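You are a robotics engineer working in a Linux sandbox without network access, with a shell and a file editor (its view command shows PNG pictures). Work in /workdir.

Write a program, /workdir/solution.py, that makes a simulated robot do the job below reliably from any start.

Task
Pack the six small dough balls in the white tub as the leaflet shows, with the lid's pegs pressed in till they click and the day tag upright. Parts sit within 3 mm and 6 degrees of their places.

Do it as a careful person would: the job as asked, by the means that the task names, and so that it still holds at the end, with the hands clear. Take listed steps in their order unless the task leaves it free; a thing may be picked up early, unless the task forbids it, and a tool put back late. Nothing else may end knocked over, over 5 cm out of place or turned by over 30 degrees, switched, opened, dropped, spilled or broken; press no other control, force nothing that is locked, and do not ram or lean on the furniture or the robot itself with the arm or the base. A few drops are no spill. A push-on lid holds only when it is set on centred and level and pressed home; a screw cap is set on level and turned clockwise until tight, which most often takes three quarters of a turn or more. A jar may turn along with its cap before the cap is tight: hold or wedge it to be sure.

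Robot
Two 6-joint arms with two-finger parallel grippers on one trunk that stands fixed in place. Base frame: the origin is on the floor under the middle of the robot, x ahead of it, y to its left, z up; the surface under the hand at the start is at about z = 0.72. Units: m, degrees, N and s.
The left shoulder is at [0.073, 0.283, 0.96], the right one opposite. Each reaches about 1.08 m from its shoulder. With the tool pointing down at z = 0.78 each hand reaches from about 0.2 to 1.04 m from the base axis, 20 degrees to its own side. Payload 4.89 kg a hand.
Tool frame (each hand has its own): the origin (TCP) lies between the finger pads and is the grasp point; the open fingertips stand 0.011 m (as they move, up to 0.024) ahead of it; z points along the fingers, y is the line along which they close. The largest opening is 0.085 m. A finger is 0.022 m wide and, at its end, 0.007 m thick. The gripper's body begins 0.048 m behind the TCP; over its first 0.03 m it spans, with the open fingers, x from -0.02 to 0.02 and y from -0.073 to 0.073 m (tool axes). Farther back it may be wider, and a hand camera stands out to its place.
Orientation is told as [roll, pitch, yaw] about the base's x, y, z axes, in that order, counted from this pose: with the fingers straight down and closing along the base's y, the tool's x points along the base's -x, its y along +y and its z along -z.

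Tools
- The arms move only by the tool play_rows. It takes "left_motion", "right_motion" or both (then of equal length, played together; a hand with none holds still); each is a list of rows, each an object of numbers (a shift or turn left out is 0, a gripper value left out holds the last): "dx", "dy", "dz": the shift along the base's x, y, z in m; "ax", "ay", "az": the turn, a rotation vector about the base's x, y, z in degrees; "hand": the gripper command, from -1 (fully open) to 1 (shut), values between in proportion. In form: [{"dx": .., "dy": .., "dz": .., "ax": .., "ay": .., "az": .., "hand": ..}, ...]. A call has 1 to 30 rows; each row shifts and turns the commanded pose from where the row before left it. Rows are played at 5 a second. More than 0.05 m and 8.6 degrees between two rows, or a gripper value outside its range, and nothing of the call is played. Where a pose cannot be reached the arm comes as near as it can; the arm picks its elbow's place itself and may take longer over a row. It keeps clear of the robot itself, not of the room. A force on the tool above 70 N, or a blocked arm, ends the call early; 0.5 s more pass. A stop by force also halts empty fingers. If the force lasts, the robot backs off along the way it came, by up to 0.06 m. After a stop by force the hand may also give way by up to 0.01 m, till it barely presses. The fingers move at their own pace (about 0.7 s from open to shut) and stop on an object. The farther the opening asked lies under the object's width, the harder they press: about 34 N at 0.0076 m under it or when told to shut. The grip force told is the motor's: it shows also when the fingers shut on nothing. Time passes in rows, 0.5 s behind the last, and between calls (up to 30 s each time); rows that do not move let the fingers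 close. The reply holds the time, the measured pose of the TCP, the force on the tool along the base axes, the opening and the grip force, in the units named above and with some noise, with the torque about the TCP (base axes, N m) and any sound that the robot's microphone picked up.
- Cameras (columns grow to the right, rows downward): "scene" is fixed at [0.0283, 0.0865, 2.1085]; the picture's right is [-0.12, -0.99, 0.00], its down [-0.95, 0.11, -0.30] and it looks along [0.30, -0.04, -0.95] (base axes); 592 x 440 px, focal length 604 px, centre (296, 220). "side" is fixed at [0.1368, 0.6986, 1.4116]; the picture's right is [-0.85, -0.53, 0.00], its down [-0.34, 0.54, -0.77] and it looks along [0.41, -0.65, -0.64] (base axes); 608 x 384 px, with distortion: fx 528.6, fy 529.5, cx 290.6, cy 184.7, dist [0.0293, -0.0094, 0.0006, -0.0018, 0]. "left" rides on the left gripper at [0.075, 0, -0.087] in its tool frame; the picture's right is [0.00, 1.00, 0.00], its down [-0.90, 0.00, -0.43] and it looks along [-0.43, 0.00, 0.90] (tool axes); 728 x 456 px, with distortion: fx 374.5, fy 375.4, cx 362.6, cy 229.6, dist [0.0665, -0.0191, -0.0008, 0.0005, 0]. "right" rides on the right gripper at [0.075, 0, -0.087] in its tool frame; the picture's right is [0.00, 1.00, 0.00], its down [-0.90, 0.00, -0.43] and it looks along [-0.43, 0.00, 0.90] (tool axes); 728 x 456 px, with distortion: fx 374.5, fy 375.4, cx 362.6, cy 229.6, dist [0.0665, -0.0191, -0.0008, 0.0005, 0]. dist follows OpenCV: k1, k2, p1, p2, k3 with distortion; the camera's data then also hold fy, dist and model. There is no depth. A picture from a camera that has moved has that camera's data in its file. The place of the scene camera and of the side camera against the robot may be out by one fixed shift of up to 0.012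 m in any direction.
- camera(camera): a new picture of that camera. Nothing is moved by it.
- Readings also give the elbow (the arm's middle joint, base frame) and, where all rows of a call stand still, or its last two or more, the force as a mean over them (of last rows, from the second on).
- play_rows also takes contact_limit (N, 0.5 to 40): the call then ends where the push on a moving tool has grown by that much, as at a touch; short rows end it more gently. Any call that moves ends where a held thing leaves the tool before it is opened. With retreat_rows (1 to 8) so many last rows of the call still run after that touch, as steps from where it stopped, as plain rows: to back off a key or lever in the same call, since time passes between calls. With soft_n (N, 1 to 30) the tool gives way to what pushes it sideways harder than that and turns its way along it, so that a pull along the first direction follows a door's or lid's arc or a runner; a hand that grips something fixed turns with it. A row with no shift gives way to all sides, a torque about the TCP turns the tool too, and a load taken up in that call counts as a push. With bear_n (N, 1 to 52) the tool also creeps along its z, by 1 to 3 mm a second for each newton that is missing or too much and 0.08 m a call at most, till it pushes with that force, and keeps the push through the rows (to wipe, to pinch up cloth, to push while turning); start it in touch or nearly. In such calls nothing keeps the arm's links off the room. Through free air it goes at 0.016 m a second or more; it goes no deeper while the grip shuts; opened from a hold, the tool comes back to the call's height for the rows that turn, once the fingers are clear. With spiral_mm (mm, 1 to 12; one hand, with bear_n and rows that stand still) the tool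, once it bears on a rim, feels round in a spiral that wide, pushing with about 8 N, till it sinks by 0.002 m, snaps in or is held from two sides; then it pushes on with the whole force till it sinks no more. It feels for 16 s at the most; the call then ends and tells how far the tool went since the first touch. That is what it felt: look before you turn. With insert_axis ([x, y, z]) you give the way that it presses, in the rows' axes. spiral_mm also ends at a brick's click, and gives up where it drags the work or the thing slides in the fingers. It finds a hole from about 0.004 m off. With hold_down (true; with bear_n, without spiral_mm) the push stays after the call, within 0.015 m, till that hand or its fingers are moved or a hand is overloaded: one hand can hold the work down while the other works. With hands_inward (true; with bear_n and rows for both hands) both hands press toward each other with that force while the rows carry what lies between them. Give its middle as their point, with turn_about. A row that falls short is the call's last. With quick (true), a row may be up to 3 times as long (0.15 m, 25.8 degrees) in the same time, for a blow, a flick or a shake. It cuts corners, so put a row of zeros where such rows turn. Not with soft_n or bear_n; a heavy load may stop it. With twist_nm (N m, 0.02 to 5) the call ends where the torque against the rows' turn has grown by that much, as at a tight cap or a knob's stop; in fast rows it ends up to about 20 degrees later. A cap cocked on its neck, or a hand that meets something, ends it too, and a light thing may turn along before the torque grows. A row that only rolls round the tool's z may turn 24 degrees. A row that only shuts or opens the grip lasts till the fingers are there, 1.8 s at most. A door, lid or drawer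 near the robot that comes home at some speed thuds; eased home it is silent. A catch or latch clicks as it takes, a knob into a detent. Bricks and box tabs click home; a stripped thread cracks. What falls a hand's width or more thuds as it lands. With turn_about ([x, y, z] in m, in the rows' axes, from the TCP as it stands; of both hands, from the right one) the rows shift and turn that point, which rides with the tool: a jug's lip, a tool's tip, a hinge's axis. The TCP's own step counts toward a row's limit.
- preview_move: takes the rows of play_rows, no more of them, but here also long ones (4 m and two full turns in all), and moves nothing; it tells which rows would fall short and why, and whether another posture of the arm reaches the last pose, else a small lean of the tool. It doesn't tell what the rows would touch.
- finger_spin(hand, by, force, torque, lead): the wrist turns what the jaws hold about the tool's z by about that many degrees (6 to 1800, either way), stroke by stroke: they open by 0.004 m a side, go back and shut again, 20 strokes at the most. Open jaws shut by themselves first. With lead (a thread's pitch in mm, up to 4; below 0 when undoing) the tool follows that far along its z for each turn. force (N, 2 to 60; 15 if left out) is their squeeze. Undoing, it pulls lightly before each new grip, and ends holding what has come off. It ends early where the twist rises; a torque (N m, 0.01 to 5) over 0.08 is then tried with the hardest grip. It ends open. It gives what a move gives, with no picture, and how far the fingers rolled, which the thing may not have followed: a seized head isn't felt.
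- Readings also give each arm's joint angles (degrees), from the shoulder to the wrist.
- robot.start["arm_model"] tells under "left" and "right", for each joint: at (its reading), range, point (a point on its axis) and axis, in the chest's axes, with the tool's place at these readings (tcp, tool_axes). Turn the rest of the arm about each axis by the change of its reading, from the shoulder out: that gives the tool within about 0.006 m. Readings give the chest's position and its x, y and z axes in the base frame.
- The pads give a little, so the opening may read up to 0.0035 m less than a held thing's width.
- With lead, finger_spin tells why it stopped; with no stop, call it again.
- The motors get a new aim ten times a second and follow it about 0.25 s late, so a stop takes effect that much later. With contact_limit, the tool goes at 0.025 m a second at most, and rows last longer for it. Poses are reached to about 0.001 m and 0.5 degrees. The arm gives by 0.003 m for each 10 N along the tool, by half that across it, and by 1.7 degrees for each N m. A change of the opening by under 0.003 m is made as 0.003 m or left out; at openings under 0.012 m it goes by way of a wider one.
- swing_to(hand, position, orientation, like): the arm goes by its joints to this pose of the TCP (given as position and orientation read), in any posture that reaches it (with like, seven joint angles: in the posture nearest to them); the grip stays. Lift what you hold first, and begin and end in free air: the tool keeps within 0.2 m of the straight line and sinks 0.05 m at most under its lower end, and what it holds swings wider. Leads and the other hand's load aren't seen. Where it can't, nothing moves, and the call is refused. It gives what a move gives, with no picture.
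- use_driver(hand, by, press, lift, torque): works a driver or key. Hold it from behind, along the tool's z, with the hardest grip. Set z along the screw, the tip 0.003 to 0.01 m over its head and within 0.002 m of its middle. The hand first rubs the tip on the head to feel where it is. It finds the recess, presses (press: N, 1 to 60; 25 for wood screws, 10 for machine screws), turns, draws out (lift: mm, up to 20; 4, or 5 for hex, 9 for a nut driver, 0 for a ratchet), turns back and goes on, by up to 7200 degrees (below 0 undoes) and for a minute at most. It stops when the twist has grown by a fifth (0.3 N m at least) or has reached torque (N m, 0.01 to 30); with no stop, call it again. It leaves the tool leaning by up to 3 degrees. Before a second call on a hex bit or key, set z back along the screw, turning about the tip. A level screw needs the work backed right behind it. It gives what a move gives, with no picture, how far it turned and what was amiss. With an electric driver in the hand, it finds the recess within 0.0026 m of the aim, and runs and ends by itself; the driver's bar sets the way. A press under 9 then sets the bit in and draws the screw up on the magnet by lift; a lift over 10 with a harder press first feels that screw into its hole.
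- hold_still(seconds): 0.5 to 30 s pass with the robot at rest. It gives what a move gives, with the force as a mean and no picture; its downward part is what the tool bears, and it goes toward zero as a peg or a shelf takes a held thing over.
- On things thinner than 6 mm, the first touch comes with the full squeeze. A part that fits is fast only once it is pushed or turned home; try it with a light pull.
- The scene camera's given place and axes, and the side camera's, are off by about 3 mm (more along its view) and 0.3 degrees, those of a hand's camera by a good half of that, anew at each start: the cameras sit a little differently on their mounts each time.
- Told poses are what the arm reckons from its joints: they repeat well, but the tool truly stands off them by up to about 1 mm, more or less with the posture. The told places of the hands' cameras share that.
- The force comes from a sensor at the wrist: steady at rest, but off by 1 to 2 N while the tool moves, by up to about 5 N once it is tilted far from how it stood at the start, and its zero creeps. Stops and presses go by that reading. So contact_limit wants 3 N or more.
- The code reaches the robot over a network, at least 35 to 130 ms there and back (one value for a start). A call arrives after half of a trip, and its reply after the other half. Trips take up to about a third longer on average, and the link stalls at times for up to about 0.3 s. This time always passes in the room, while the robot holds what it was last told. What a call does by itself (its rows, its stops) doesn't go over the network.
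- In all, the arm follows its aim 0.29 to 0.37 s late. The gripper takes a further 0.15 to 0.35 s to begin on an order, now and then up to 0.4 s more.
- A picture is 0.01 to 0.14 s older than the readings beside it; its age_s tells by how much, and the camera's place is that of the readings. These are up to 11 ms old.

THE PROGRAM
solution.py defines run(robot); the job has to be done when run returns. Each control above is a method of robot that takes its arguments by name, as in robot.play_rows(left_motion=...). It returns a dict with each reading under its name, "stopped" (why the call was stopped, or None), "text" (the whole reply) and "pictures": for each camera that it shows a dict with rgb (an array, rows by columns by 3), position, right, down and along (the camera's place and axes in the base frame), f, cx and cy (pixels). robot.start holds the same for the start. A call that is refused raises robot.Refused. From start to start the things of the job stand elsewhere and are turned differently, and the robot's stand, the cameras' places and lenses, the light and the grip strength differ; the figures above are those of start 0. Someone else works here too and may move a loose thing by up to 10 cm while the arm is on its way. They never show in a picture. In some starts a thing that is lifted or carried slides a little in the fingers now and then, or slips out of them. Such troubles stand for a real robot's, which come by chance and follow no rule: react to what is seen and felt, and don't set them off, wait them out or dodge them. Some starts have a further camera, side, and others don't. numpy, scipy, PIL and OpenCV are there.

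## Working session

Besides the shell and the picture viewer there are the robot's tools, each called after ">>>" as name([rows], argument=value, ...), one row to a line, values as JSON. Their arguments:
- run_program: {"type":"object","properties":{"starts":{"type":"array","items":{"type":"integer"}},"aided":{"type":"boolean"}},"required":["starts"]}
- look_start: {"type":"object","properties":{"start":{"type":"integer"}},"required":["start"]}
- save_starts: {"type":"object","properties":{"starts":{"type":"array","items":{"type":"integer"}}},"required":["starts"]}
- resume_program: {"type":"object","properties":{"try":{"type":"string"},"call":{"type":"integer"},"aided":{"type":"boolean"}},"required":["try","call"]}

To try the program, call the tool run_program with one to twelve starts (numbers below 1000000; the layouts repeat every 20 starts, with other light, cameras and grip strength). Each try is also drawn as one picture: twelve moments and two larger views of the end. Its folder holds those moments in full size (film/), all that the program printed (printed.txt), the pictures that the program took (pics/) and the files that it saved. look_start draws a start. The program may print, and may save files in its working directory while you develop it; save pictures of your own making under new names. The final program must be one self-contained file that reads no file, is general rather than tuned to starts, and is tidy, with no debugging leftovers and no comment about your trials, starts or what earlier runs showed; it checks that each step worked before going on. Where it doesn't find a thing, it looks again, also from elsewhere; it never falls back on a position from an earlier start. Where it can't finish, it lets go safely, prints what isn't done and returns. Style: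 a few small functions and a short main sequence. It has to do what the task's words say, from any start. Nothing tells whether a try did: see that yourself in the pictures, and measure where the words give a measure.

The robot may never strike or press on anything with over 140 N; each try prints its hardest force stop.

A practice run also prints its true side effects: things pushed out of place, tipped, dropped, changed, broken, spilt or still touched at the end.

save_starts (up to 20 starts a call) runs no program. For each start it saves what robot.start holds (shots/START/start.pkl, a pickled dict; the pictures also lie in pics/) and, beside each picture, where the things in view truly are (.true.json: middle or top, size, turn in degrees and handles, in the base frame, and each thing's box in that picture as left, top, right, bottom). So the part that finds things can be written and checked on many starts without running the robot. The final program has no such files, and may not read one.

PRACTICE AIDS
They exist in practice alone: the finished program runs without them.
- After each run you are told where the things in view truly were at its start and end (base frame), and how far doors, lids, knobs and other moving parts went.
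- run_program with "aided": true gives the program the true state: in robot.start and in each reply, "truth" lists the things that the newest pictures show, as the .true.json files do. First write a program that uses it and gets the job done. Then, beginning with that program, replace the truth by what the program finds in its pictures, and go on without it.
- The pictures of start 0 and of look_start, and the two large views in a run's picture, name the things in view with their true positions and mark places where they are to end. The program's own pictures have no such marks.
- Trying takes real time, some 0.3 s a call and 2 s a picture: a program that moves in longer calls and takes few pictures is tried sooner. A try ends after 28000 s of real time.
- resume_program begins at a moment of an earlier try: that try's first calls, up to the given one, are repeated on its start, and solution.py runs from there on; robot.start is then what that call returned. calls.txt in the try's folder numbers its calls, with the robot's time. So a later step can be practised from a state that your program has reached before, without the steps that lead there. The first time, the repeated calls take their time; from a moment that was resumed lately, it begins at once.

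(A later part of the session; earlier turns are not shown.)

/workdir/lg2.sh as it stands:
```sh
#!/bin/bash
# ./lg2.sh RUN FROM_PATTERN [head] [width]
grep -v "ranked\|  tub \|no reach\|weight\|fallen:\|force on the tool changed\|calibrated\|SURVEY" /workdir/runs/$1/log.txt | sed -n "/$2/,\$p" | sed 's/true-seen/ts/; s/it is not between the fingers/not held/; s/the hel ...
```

```bash
cd /workdir && ./lg2.sh 036_start231 "PRACTICE DROP" 400 130 | grep -v "felt\|last look\|coax\|options\|SLIP" | head -70; ./lg2.sh 036_start229 "SAG .1.0, " 14 170
```

```text
PRACTICE DROP dough ball | since grasp 8.5 s 306 mm
FAILED not held [722 13 826 -26 0 0] 393.9 | since grasp 8.5 s 306 mm
  inspect dough ball [726.2 117.5 742.4 -6.1 20.3 71.4] FREE 0.76 | ts [ 1.6  0.8 -2.5] tilt 80
  gripped 45 45.5 2.2 [ 0.2 -0.6  1.5]
  inspect dough ball [654 256.4 747.9 106 -37.6 -88.8] FREE 0.66 | ts [2.3 0.5 0.9] tilt 80
  gripped 45 45.9 2.0 [ 2.3 -0.3  0.7]
  in hand 5.7 [-1.7  0.   2.6] -7.2 0.63 | true in hand [-1.7 -0.2  2.1] tilt 101
    depth [-0.1  0.4  0.5] False
  inspect dough ball [725.1 -122.6 726.6 -77.6 -0.6 5] FREE 0.99 | ts [ 0.4  0.7 -2.5] tilt 180
  SITS? [-0.4 -0.9  2.5] 5.1
STEP dough ball 592.5
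  inspect dough ball [716.6 172.7 724 0 0 0] level 0.96 | ts [0.4 0.3 0. ] tilt 0
  gripped 45 45.9 2.2 [ 0.1 -0.8  1.8]
  SAG [1.28, 0.18, 0.4] | true in hand [ 0.4  0.  -0.1] tilt 0
    depth [ 0.3 -0.6 -0.1] False
  inspect dough ball [794.1 -47.8 724 -86.7 0 0] level 0.78 | ts [ 0.9 -0.2  0. ] tilt 0
  SITS? [ 0.7 -0.2  0. ] 0.0
STEP dough ball 680.5
  inspect dough ball [796.7 170.7 724 0 0 0] level 0.93 | ts [0.3 0.3 0. ] tilt 0
  gripped 45 45.9 3.2 [-0.1 -0.5  1.7]
  SAG [0.64, 0.3, 0.33] | true in hand [ 0.9 -0.7 -0.7] tilt 0
    depth [-0.1  0.1  0.2] False
  inspect dough ball [720.2 -51.4 724 -86.7 0 0] level 0.8 | ts [0.8 0.4 0. ] tilt 0
  SITS? [ 0.5 -0.1  0. ] 0.0
STEP dough ball 755.0
  inspect dough ball [636.5 172.3 724 0 0 0] level 0.92 | ts [ 0.5 -0.3  0. ] tilt 0
  gripped 45 46.2 2.7 [ 0.3 -0.3 -0.4]
  SAG [1.0, 0.19, 0.34] | true in hand [ 1.3 -0.7 -0.3] tilt 0
    ! left  ['heard: thud'] [779.6 0 849.7 -27.6 -0.3 0] [-0.2 -0.5 -0.2] 54.0
PRACTICE DROP dough ball | since grasp 23.9 s 404 mm
FAILED not held [780 0 850 -28 0 0] 807.2 | since grasp 23.9 s 404 mm
  inspect dough ball [760 -63.7 756.6 163.3 -24.3 4.2] FREE 0.64 | ts [ 0.9 -0.5  1. ] tilt 21
  gripped 45 46.2 3.3 [ 1.7 -0.6  0.8]
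  inspect dough ball [636.3 252.4 724 0 0 0] level 0.9 | ts [ 0.7 -0.4  0. ] tilt 0
  gripped 45 45.9 2.8 [-0.1 -0.4  2.2]
  SAG [0.86, 0.04, 0.33] | true in hand [ 0.9 -0.  -0.6] tilt 0
    depth [0.1 0.2 0.3] False
  inspect dough ball [790.3 24.6 724 -86.8 0 0] level 0.69 | ts [0.7 0.4 0. ] tilt 0
  SITS? [ 0.5 -0.   0. ] 0.0
STEP dough ball 960.4
  inspect dough ball [797.5 250.8 724 0 0 0] level 0.95 | ts [0.5 0.2 0. ] tilt 0
  gripped 45 45.9 2.4 [-0.1 -0.7 -0.1]
    ! left  ['heard: thud'] [784.1 150.5 867.1 -0.1 0.2 0] [ 0.2 -0.4 -0.9] 53.6
PRACTICE DROP dough ball | since grasp 7.9 s 177 mm
FAILED not held [784 150 867 0 0 0] 996.9 | since grasp 7.9 s 177 mm
  inspect dough ball [797.5 242.1 724 0 0 0] level 0.94 | ts [ 0.5 -0.1  0. ] tilt 0
  gripped 45 45.5 2.0 [-0.3 -0.8  0.5]
  SAG [0.95, 0.0, 0.35] | true in hand [ 0.5 -0.4 -0.3] tilt 0
    depth [-0.2  0.4  0.3] False
  inspect dough ball [715.8 20.4 724 -86.8 0 0] level 0.84 | ts [ 0.2 -0.4  0. ] tilt 0
  SITS? [ 0.4 -0.1  0. ] 0.0
  inspect dough ball [798.5 -120.2 724 -86.7 0 0] level 0.82 | ts [0.5 0.2 0. ] tilt 0
  SITS? [1.2 0.5 0. ] 0.0
  inspect dough ball [724.7 -122.1 727.1 94.2 -1.9 -5.7] FREE 0.99 | ts [ 0.9  0.8 -3. ] tilt 180
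  SITS? [-0.2 -1.   3. ] 6.0
  inspect dough ball [794.5 -47.2 724 -86.7 0 0] level 0.75 | ts [0.5 0.2 0. ] tilt 0
  SITS? [0.  0.3 0. ] 0.0
  inspect dough ball [720.3 -51.4 724 -86.7 0 0] level 0.8 | ts [-0.3  0.4  0. ] tilt 0
  SITS? [0.5 0.1 0. ] 0.0
  inspect dough ball [789.8 24.7 724 -86.7 0 0] level 0.75 | ts [0.2 0.3 0. ] tilt 0
  SITS? [ 0.2 -0.2  0. ] 0.0
  inspect dough ball [715.6 20.3 724 -86.7 0 0] level 0.82 | ts [ 0.4 -0.3  0. ] tilt 0
  SITS? [ 0.5 -0.4  0. ] 0.0
STEP lid 1136.8
  inspect lid [741.3 -341.9 720 -177.4 0 0] level 0.96 | ts [-0.3 -0.1  0. ] tilt 0
  gripped 0 15.9 34.6 [-0.5  1.1  2.1]
    depth [ 0.6  0.2 -0.3] False
  inspect lid [758.1 -49.1 765 -86.4 0 0] level 0.91 | ts [-0.1  0.1  0. ] tilt 0
  SITS? [0.  1.1 0. ] 0.3
  SAG [1.0, 0.95, 1.1] | true in hand [-0.5  1.3 -0.3] tilt 179
  inspect dough ball [393.6 112.1 725 132 -17.7 22.5] FREE 0.46 | ts [0.4 1.1 1. ] tilt 180
  options left 61 121[8 9 4 -135 45 -180] 121[8 9 4 -135 45 -180]
  last look [-1.3 -1.3 0 0 0 0] 0.28 1.0 | ts [2.5 2.7 3.2] tilt 180
    felt [394.8 111.2 754.2 5.9 -16.9 -0.2] [-0.5  0.3 -0.1] [-0.3  0.2  1.2]
  gripped 45 46.4 2.3 [-0.2  0.5  3.4]
  in hand 17.0 [ 7.5 -0.   4.1] -19.5 0.91 | true in hand [4.5 1.  1.4] tilt 96
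    ! right row 8 (right hand): the arm was blocked (forearm on somethi [] [469.7 -24 878.9 -0.4 -1.1 86.8] [-1.2 -2.  -2. ] 68.3
    felt [469.7 -24 878.9 -0.4 -1.1 86.8] [ -0.3 -15.7   2.7] [-1.2 -2.  -2. ]
FAILED the other hand can't get at it [470 17 887 86 68 -4] 881.5 | since grasp 21.0 s 207 mm
  inspect dough ball [390.7 111.9 728.1 -0.5 0 0] FREE 0.4 | ts [43.3 34.1 -4.1] tilt 180
  options left 96 1[0 0 33 45 0 0] 1[0 0 33 45 0 0]
  last look [0.5 -3.7 0 0 0 0] 0.0 0.01 | ts [44.7 37.5 -4.1] tilt 180
FAILED it is not where it was [391 112 811 -30 0 0] 942.7 
```

```bash
cd /workdir && ls && wc -l src/*.py && cat build.sh prac.sh && ls dev && ls runs | tail -20
```

```text
build.sh
dev
lg.sh
lg2.sh
pics
prac.sh
runs
shots
show.py
show2.py
solution.py
src
start0
  182 src/1_shapes.py
  332 src/2_vision.py
  147 src/3_arm.py
  828 src/4_job.py
   90 src/5_debug.py
 1579 total
#!/bin/bash
cd /workdir
if [ "$1" = final ]; then cat src/[1-4]*.py | grep -v '#D$' > solution.py; else cat src/[1-5]*.py > solution.py; fi
python -m pyflakes solution.py 2>/dev/null || python -c "import ast;ast.parse(open('solution.py').read())"
wc -l solution.py
#!/bin/bash
# ./prac.sh "step indices" "DROPS dict"
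cd /workdir; ./build.sh; printf '\nSTEPS[:] = [STEPS[i] for i in %s]\nDROPS.update(%s)\n' "$1" "$2" >> solution.py
b1.py
b2.py
b3.py
b4.py
b5.py
base.py
c1.pkl
c1.py
c2.py
c3.py
e1.py
e2.py
e3.py
ed.py
geo.py
mont.py
off.py
p1.py
p2.py
p3.py
p4.py
p5.py
p6.py
p7.py
probe1.py
probe2.py
probe3.py
probe4.py
probe5.py
probe6.py
q1.py
q2.py
q3.py
q4.py
q5.py
r1.py
r2.py
r3.py
r4.py
r5.py
r6.py
r7.py
resume.py
sheet.py
small.pkl
src_v1
src_v2
src_v3
src_v4
src_v5
src_v6
src_v7
src_v8
t1.py
t2.py
t3.py
t4.py
t5.py
t6.py
t7.py
t8.py
t9.py
tools.py
u1.py
u2.py
u3.py
u4.py
u5.py
v0.py
034_start200
034_start201
034_start204
034_start208
034_start212
034_start213
034_start215
034_start217
035_start220
035_start221
035_start222
035_start223
035_start224
035_start225
036_start224
036_start226
036_start227
036_start229
036_start230
036_start231
```

```bash
cd /workdir && cat src/4_job.py | head -420
```

```text
# ---------------------------------------------------------------- how the parts are held

# hand: the hand's pose in the part's frame. width: the part's, between the pads.
# wide, tight, loose: the openings to come with, to hold and to let go.
# deeper: how much farther the fingers go if nothing stops them. risk: how much less sure it is.
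Grip = namedtuple("Grip", "hand width wide tight loose deeper risk")


def grip_at(tips, width, risk=0, deeper=0, slack=12):
    """A firm grip, given by the pose of the fingertips in the part's frame."""
    risk += 3 * deeper + 5 * (12 - slack)
    return Grip(tips @ pose(z=fingertip(width)), width, width + slack, 0, width + 8, deeper, risk)


def by_faces(xs, z, leans):
    return [grip_at(pose(x, 0, z, 0, lean), 4, abs(x + 1) / 3) for x in xs for lean in leans]


def by_edges(xs):
    """Grips across a divider that lies flat or aslant."""
    return [grip_at(pose(x, 0, 17, 0, 0, slant - 90) @ pose(0, 0, -17 * sin - depth, spin),
                    34 * np.sqrt(1 - sin ** 2) + 4 * sin, abs(x) / 4 + 1.5 * abs(slant), 6 - depth, slack)
            for x in xs for slant in (-36, -24, -12, 0, 12, 24, 36) for sin in [abs(np.sin(np.radians(slant)))]
            for depth in (6, 0) for spin in (0, 180) for slack in (12, 5)]


def by_sides(z, width):
    """Grips across a peg or tag that has fallen over."""
    return [grip_at(pose(0, 0, z, 90, lean) @ pose(0, 0, -depth, spin), width, 0, 6 - depth, slack)
            for lean in (60, 90, 110, 135) for depth in (6, 0) for spin in (0, 180) for slack in (12, 5)]


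def round_ball(lean, wide=64):
    """A soft grip round a ball's belly."""
    return Grip(pose(0, 0, 16, 45, lean) @ pose(z=17), 45, wide, 45, 54, 0, 0)


def one_end_first(length):
    """A divider's way past the rim: one end dips in and is laid against the wall, then the other follows."""
    slant = -np.degrees(14 / length)
    return [pose(2, 0, 61, 0, slant), pose(2, 0, 48, 0, slant), pose(-1.8, 0, 48, 0, slant),
            pose(-1.8, 0, 39), pose(-1, 0, 34), pose(-1, 0, -5)]


# rest: its height as it is laid out. sunk: how much of it its holder or seat hides. holder: what it stands in.
# way: the poses, counted from its place, by which it goes in. touch: the force that tells that it is blocked.
# push: the forces with which it is pressed in if it is not home then. weight: its most, in N.
# caught: the height over its place up to which the tub keeps it from falling over.
# grips: those that can put it in its place. pickups: those after which the other hand has to take it over.
Part = namedtuple("Part", "shape rest sunk holder way touch push weight caught grips pickups")
RACK = [box(85, 22, (0, 0)), box((46, 64), 9, (12, 12)), box((-64, -46), 9, (12, 12))]
LONG_DIVIDER = Part(LONG, 6, -1, RACK, one_end_first(213), 8, (), 0.4, 15,
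                    by_faces((0, -15, 15, -55, 55, -82, 82), 14, (0, -20, 20)),
                    by_edges((-90, -65, -45, -20, 20, 45, 65, 90)) + by_faces((-60, -20, 20, 60), 18, (135, 225)))
SHORT_DIVIDER = Part(SHORT, 6, -1, RACK, one_end_first(143), 8, (), 0.4, 15,
                     by_faces((-20, 20, -35, 35, -49, 49), 14, (0, -20, 20)),
                     by_edges((-58, -44, -28, 0, 28, 44, 58)) + by_faces((-50, -28, 28, 50), 18, (135, 225)))
DOUGH_BALL = Part(BALL, 4, -1, [box(45, 45, (0, 0))], [pose(z=55), pose(z=-0.5)], 4, (), 1, 12,
                  [round_ball(0)], [round_ball(135), round_ball(225)])
TUB_LID = Part(LID, 0, 6.5, [], [pose(z=22), pose(z=-5)], 10, (), 3, 22, [grip_at(pose(z=14), 16)], [])
LOCKING_PEG = Part(PEG, 5, 15, [box(20, 20, (1, 1)), box(10, 10, (13, 13))], [pose(z=28), pose(z=19)],
                   6, (32, 52), 0.2, 8,
                   [grip_at(pose(z=18.7), 18), grip_at(pose(-6, 0, 23.5, 0, 30), 18),
                    grip_at(pose(-1, 0, 24.8, 0, 45), 18, 50)], by_sides(2, 8.5))
DAY_TAG = Part(TAG, 5, 17, [box(26, 20, (1, 1)), box(24, 6, (13, 13))], [pose(z=28), pose(z=-3)],
               6, (10,), 0.2, 10,
               [grip_at(pose(0, -4, 27, 90), 40), grip_at(pose(0, -9.5, 35.5, 90, 30), 40)],
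               by_sides(11, 40) + by_faces((0,), 11, (-110, -90, -70, 70, 90, 110)))

# The leaflet's steps: each part and its place in the tub's frame.
STEPS = [(LONG_DIVIDER, pose(z=4)),
         *[(SHORT_DIVIDER, pose(x, 0, 4, 90)) for x in (36, -36)],
         *[(DOUGH_BALL, pose(x, y, 4)) for x in (72, 0, -72) for y in (37, -37)],
         (TUB_LID, pose(z=45)),
         *[(LOCKING_PEG, pose(x, 0, 40)) for x in (-HOLE_X, HOLE_X)],
         (DAY_TAG, pose(0, POCKET_Y, 10))]

# What the fingers have to keep clear of: the tub's floor, pocket, walls, lugs and ribs, and the leaflet behind it.
TUB_WALLS = [box(111, 76, (4, 4)), POCKET,
             *[solid * (x, y, 1) for x in (1, -1) for y in (1, -1) for solid in (
                 box(111, (72, 76), (52, 52)), box((107, 111), 76, (52, 52)), box((111, 136), 16, (52, 52)),
                 box((30, 42), (64, 72), (34, 34)), box((99, 107), 6, (34, 34)))]]
LEAFLET_FOOT, LEAFLET_LEAN = 100, 0.7
LEAFLET = [box(310, (LEAFLET_FOOT + LEAFLET_LEAN * z, 420), (z, z)) for z in range(10, 250, 10)]


def twins(shape, step=90):
    """The turns of a part about its own upright that change nothing."""
    return [pose(yaw=yaw) for yaw in range(0, 360, shape.period or step)]


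def as_seen(part, T=np.eye(4)):
    """The part's shape, less what a socket hides of it when it is upright."""
    return part.shape._replace(sunk=part.sunk) if tilt_of(T) < 8 else part.shape


def difference(shape, A, B):
    """How far any point of a part lies from itself in two poses."""
    points = np.vstack(shape.solids)
    return norm(put(A, points) - put(B, points), axis=1).max()


# ---------------------------------------------------------------- keeping track of the table

class Job:
    """The two arms and what they know of the table."""

    def __init__(self, robot):
        self.robot, reply = robot, dict(robot.start)
        self.arms = [Arm(robot, "right", reply), Arm(robot, "left", reply)]
        self.tub = pose(550, 0, TABLE)
        self.cover = TUB, pose()
        self.todo, self.seated, self.loose, self.fixtures = list(STEPS), [], [], []
        self.missed = []  # hand poses in which the present part was not got hold of
        self.first_seen = {}  # for each kind of part, a pose outside the tub
        self.ball_fell, self.laid = False, []  # laid: the places in which a part was put by hand

    @property
    def other(self):
        return self.arms[self.arm is self.arms[0]]

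    def parts(self):
        """The parts whose poses are known."""
        return [(part, self.tub @ place) for part, place in self.seated] + self.loose

    def arms_for(self, T):
        aside = T[1, 3] - self.tub[1, 3]
        return sorted(self.arms, key=lambda arm: -arm.sign * aside - 300 * (arm is self.arm) + 999 * bool(arm.load))

    def use(self, arm):
        self.arm = arm
        self.other.park()

    def views(self, options, arms=None, opening=85):
        """Pictures from the first set of poses that an arm reaches."""
        for arm in arms or self.arms_for(options[0][0]) if options else ():
            self.use(arm)
            for poses in (poses for poses in options if max(map(arm.strain, poses)) < 200 and arm.reaches(poses)):
                arm.travel(poses[0])
                if not arm.load:
                    arm.grip(opening)
                views = [arm.look()]
                for T in poses[1:]:
                    arm.go(T)
                    views.append(arm.look())
                return views
        return []

    def heights(self, shape=TUB, T=None):
        """The map of the heights of what stands on the table. The leaflet stands behind a part that is seen at T."""
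        points = put(pose() if T is None else inv(self.tub) @ T, np.vstack(shape.solids))
        back = max((points @ (0, 1, -LEAFLET_LEAN)).max() - LEAFLET_FOOT, 0)
        solids = self.fixtures + [put(self.tub, solid) for solid in TUB_WALLS + [s + (0, back, 0) for s in LEAFLET]]
        solids += [put(T, solid) for part, T in self.parts() for solid in part.shape.solids]
        grid = np.full((1300, 1800), TABLE, np.float32)
        for solid in sorted(solids, key=lambda s: s[:, 2].max()):
            flat = solid[:, 1::-1] + (900, 0)
            cv2.fillConvexPoly(grid, flat[hull(flat)].round().astype(np.int32), solid[:, 2].max())
        return grid

    def doubt(self, hand):
        """How much a hand pose is like those in which the part was missed."""
        return sum(max(60 - 0.6 * apart(hand, H), 0) * (hand[:3, 1] @ H[:3, 1]) ** 2 for H in self.missed)

    def avoid(self, hand, opening):
        """Note that something unseen stands where the fingertips are."""
        self.fixtures += [put(hand, solid[solid[:, 2] < 0]) for solid in gripper(opening)[::3]]

    def prepare(self, views, shape, near=None):
        """Tell the views what can stand before this part, and leave out the known ones of its colour."""
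        heights = self.heights(shape, near)
        for view in views:
            view.heights, view.blind = heights, view.own
            for part, T in self.parts():
                if part.shape.colour is shape.colour:
                    view.hide(part.shape.solids, T, margin=2)


def viewpoint(point, height, yaw, angle, aside=0, lean=0):
    """The hand pose whose camera, height above the point, sees it at this angle from the vertical.

    With lean, all that is tipped away from the robot, which gives a near arm more room.
    """
    return pose(*point, 0, lean) @ pose(yaw=yaw) @ pose(75 - height * np.tan(np.radians(angle)), aside, height - 87.5)


def settle(views, shape, T, reach):
    """Fit a part that may lie any way, though rather on one of its faces."""
    free = range(6) if shape.period else (X, Y, Z, PITCH, ROLL)
    T = fit(views, shape, right_way_up(views, shape, T), free, reach, pose(*bounds(shape)[0]))
    flat = on_its_face(shape, T)
    flat = fit(views, shape, flat, (X, Y, Z, YAW), 4, inv(flat) @ pose(*middle(shape, flat)))
    return right_way_up(views, shape, flat if score(views, shape, flat) > score(views, shape, T) - 0.04 else T)


def ranked(views, shape, poses):
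    found = sorted(((score(views, shape, T), T) for T in poses), key=lambda c: -c[0])
    if found and found[0][0] > 0.25: log("  ranked", shape.name, *[f"{m:.2f}{six(T, 0)}" for i, (m, T) in enumerate(found[:12]) if m > 0.25 and all(apart(T, P) > 3 for _, P in found[:i])][:7])  #D
    return found


def upright_ones(views, shape, rest, count):
    """Scores and poses of what looks like the part standing at this height, the best first."""
    seeds = [T for view in views if count for T in likely_places(view, shape, rest, count)]
    return ranked(views, shape, [fit(views, shape, T, reach=16 if len(views) > 1 else 4) for T in seeds])


def fallen_ones(views, shape, spot, reach, guesses):
    """Scores and poses of what looks like the part lying any way within reach of a spot, the best first."""
    log("  fallen:")  #D
    poses = [settle(views, shape, T, 9) for T in likely_poses(views, shape, spot, reach, 20) + guesses]
    return ranked(views, shape, [T for T in poses if put(T, np.vstack(shape.solids))[:, 2].min() > TABLE - 4
                                 and (shape is not LID or tilt_of(T) < 90)])


def look_over(job, spot):
    """Three pictures of the table round a spot."""
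    return job.views([[viewpoint((*spot, TABLE), 340, yaw, angle, aside, lean)
                       for angle, aside in ((28, 0), (12, -70), (12, 70))]
                      for yaw, lean in ((0, 0), (0, 15), (0, 30), (90, 0), (-90, 0))])


def places_to_look(job, shape, rest):
    """The spots that the scene camera suggests, and then all over the table."""
    for arm in job.arms:
        arm.park()
    scene = View(job.robot.camera(camera="scene")["pictures"]["scene"])
    if shape is not job.cover[0]:
        job.prepare([scene], shape)
    yield from [T[:2, 3] for _, T in upright_ones([scene], shape, rest, 8) if apart(T, job.tub) < WORK_AREA][:2]
    yield from sorted(itertools.product((300, 480, 660), (-300, 0, 300)), key=lambda p: norm(p - job.tub[:2, 3]))


def track_tub(job, views, search=False):
    """Bring the tub's pose up to date from pictures. Tells whether they show it."""
    shape, place = job.cover
    T = fit(views, shape, job.tub @ place, reach=9)
    value, T = max([(score(views, shape, T), T), *upright_ones(views, shape, place[2, 3], 3 * search)],
                   key=lambda c: c[0])
    log("  tub", numbers(inv(job.tub @ place) @ T)[[0, 1, 3]].round(2), round(value, 2)); rec("tub", views, shape, job.tub @ place)  #D
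    if value > 0.5:
        job.tub = min((T @ twin @ inv(place) for twin in twins(shape)),
                      key=lambda P: abs(wrap(yaw_of(P) - yaw_of(job.tub))))
    return value > 0.5


def find_tub(job, *first):
    for spot in itertools.chain(first, places_to_look(job, job.cover[0], job.cover[1][2, 3])):
        if (views := look_over(job, spot)) and track_tub(job, views, search=True):
            return
    raise Failed("the tub is not to be seen")


def check_tub(job, yaw):
    """Have the working arm measure the tub from above. If it has a load, the other one searches for a lost tub."""
    arm = job.arm
    for may_search in (bool(arm.load), False):
        views = job.views([[viewpoint(put(job.tub, np.array([0, 0, 52])), 260, way, 26 if abs(way) > 50 else 20)]
                           for way in (yaw, 0)], [arm])
        if views and track_tub(job, views):
            return
        if not may_search:
            raise Failed("the tub is not where it was")
        find_tub(job, job.tub[:2, 3])


def calibrate_camera(job, arm):
    """Learn from the tub how a hand's camera sits, and its colour cast."""
    for _ in range(3):
        over = [pose(*job.tub[:2, 3], TABLE + height, yaw) @ pose(x, y) for height, yaw, x, y in
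                [(190, 0, 0, 0), (150, -90, 0, 0), (130, 0, 20, 50), (130, 0, 20, -50), (150, 90, 0, 0)]]
        if not (views := job.views([over, over[:4], over[:1] + over[2:4]], [arm])):
            return
        fix, T = calibrate(views, TUB, job.tub)
        log("calibrated", arm.side, six(fix, 2), six(T, 2), white_gains(views, T), [round(score([view], TUB, T), 2) for view in views])  #D
        if min(score([view], TUB, T) for view in views) > 0.2:
            arm.fix, arm.gains, job.tub = fix, arm.gains * white_gains(views, T), T
            return
        find_tub(job, job.tub[:2, 3])


def note_standing(job, views, part, spot, earlier):
    """Note the parts of a kind that stand round a spot, also at earlier poses that their colour still fills."""
    job.prepare(views, part.shape)
    shape, missing = as_seen(part), sum(p is part for p, _ in job.todo) - sum(p is part for p, _ in job.loose)
    if missing <= 0:
        return
    rec("upright", views, shape, part.rest, missing, spot)  #D
    poses = [T for value, T in upright_ones(views, shape, part.rest, missing + 2)
             if value > 0.5 and norm(T[:2, 3] - spot) < 230]
    if part.shape.colour is BLUE:
        poses += [T for T in earlier if tilt_of(T) < 1 and min(filled(view, shape, T) for view in views) > 0.9]
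    for T in poses:
        if all(apart(T, P) > 25 for p, P in job.loose if p is part):
            job.loose.append((part, T))
            if apart(T, job.tub) > 110:
                job.fixtures += [put(T, solid) for solid in part.holder]


def survey(job, wanted, spot):
    """Note the parts that stand round a spot, and a wanted one that has fallen there."""
    views = look_over(job, spot)
    if not views:
        return
    log(" SURVEY", wanted.shape.name, np.round(spot))  #D
    earlier, job.loose = job.loose, [(part, T) for part, T in job.loose if norm(T[:2, 3] - spot) > 170]
    for part in (TUB_LID, LONG_DIVIDER, SHORT_DIVIDER, DOUGH_BALL, LOCKING_PEG, DAY_TAG):
        note_standing(job, views, part, spot, [T for p, T in earlier if p is part])
    job.loose.sort(key=lambda known: norm(known[1][:2, 3] - spot))
    job.prepare(views, wanted.shape)
    places = [job.tub @ place for part, place in job.todo if part is wanted]
    if len(places) > sum(part is wanted for part, _ in job.loose):
        for view in views:
            view.hide(LEAFLET[1:], job.tub)
        rec("fallen", views, wanted.shape, spot, places)  #D
        found = fallen_ones(views, wanted.shape, spot, 190, places)
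        job.loose[:0] = [(wanted, T) for value, T in found[:1] if value > 0.35]
    job.loose = [(part, T) for part, T in job.loose if apart(T, job.tub) < WORK_AREA]


def close_views(job, shape, T):
    """Two pictures of a part from near by, if possible with nothing in the way."""
    point, heights = middle(shape, T), job.heights(shape, T)
    height = max(130 + 0.5 * bounds(shape)[1][0], TABLE + 200 - point[2])
    along = wrap(yaw_of(T), 180) if shape.period else 0
    options = [[viewpoint(point, height, wrap(along + turn), 22, height * aside, lean) for aside in asides]
               for lean in (0, 20, 40) for turn in (0, 180, 90, -90) for asides in ((0.4, -0.4), (0.7, 0), (0, -0.7))]
    options = [poses for poses in options
               if abs(yaw_of(poses[0])) < 130 and all(clearance(heights, P, 12) > 5 for P in poses)]
    if tilt_of(T) > 10:
        points = put(T, scatter(shape, 50))
        options.sort(key=lambda poses: -min(round(3 * in_sight(heights, (P @ job.arm.mount)[:3, 3], points).mean())
                                            for P in poses))
    return job.views(options, opening=12)


def inspect(job, part, T):
    """The part's pose from two close pictures, if it is about at T."""
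    shape = as_seen(part, T)
    if not (views := close_views(job, shape, T)):
        return None
    if apart(T, job.tub) < 150 and part is not TUB_LID:
        track_tub(job, views)
    job.prepare(views, shape, T)
    rec("inspect", views, shape, T)  #D
    shifted = fit(views, shape, T, (X, Y, Z), 16)
    free = settle(views, shape, shifted, 6)
    level = fit(views, shape, raised(shifted, T[2, 3] - shifted[2, 3]), reach=6)
    value, best = score(views, shape, level), level
    if tilt_of(T) > 1 or value < max(score(views, shape, free) - 0.12, 0.5):
        value, best = [*fallen_ones(views, part.shape, middle(shape, T)[:2], 30, [free, level]), (0, T)][0]
    log("  inspect", shape.name, six(best), "level" if best is level else "FREE", round(value, 2), truth(shape, best))  #D
    return best if value > 0.35 else None


def find(job, part):
    """The pose of a part of this kind that isn't yet known to be in its place."""
    spots = places_to_look(job, as_seen(part), part.rest)
    while True:
        if known := [number for number, (p, _) in enumerate(job.loose) if p is part]:
            guess = job.loose.pop(known[0])[1]
            if (T := inspect(job, part, guess)) is not None:
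                return T
        elif (spot := next(spots, None)) is not None:
            survey(job, part, spot)
        else:
            raise Failed(f"no {part.shape.name} is to be seen")


# ---------------------------------------------------------------- planning a grip

def clearance(heights, hand, opening, width=None):
    """How far the gripper stays above what is on the table, at an opening and as it closes to a width."""
    openings = (opening, width + 2) if width else (opening,)
    points = np.vstack([gripper_points(round(gap)) for gap in openings])
    return above(heights, put(hand @ pose(z=fingertip(opening) - fingertip(width or opening)), points)).min()


def hands_clash(a, a_opening, b, b_opening):
    gaps, _ = KDTree(gripper_points(round(a_opening))).query(
        put(inv(a) @ b, gripper_points(round(b_opening))), distance_upper_bound=3)
    return gaps.min() < 3


def handovers(job, part, held, grip, giver):
    """Ways to pass a part to the other hand, the easiest first: the part's pose, the giver's, and the new grip."""
    taker, ways, heights = job.arms[giver is job.arms[0]], [], job.heights()
    for new, twin in itertools.product([new for new in part.grips if tilt_of(new.hand) < 1], twins(part.shape, 30)):
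        a, b = inv(held @ twin), new.hand
        if hands_clash(a, grip.loose, b, new.wide + 4):
            continue
        side = (a[:3, 2] - b[:3, 2]) * giver.sign
        between = pose()
        between[:3, :3] = Rotation.align_vectors([(0, 1, 0), (0, 0, 1)], [side, a[:3, 2] + b[:3, 2] + 0.01],
                                                 [np.inf, 1])[0].as_matrix()
        for yaw, spin in itertools.product((0, -30, 30), range(0, 360, 45)):
            T = pose(max(job.tub[0, 3] - 60, 470), 0, TABLE + 160, yaw, spin) @ between @ pose(*-bounds(part.shape)[0])
            strain = giver.strain(T @ a) + taker.strain(T @ b) + new.risk + abs(yaw) / 2
            if strain < 300 and min(clearance(heights, T @ hand, 85) for hand in (a, b)) > 15:
                ways.append((strain, T, T @ a, new))
    return [way[1:] for way in sorted(ways, key=lambda way: way[0])]


def seat_for(job, part, place, grip, heights):
    """The strain at the part's place, and that place, turned so that it suits the working arm and this grip."""
    def strain(seat):
        hand = job.tub @ seat @ grip.hand
        return job.arm.strain(hand) + 500 * (part is not DOUGH_BALL and clearance(heights, hand, grip.loose) < 0)

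    return min(((strain(place @ twin), place @ twin) for twin in twins(part.shape)), key=lambda s: s[0])


def ways_to_take(job, part, T, heights):
    """The grips that there is room for, each with the pose in which it counts the part to be, and its risk."""
    if not part.shape.period:
        T = T @ pose(yaw=np.degrees(np.arctan2(-T[2, 0], T[2, 1]))) if tilt_of(T) > 10 else pose(*T[:3, 3])
    ways = [(grip, T @ twin) for grip in part.grips + part.pickups for twin in twins(part.shape, 15)]
    if part is DOUGH_BALL:  # it need not be taken square
        ways += [(part.grips[0], pose(*middle(BALL, T), yaw, lean) @ pose(0, 0, -17, -45))
```

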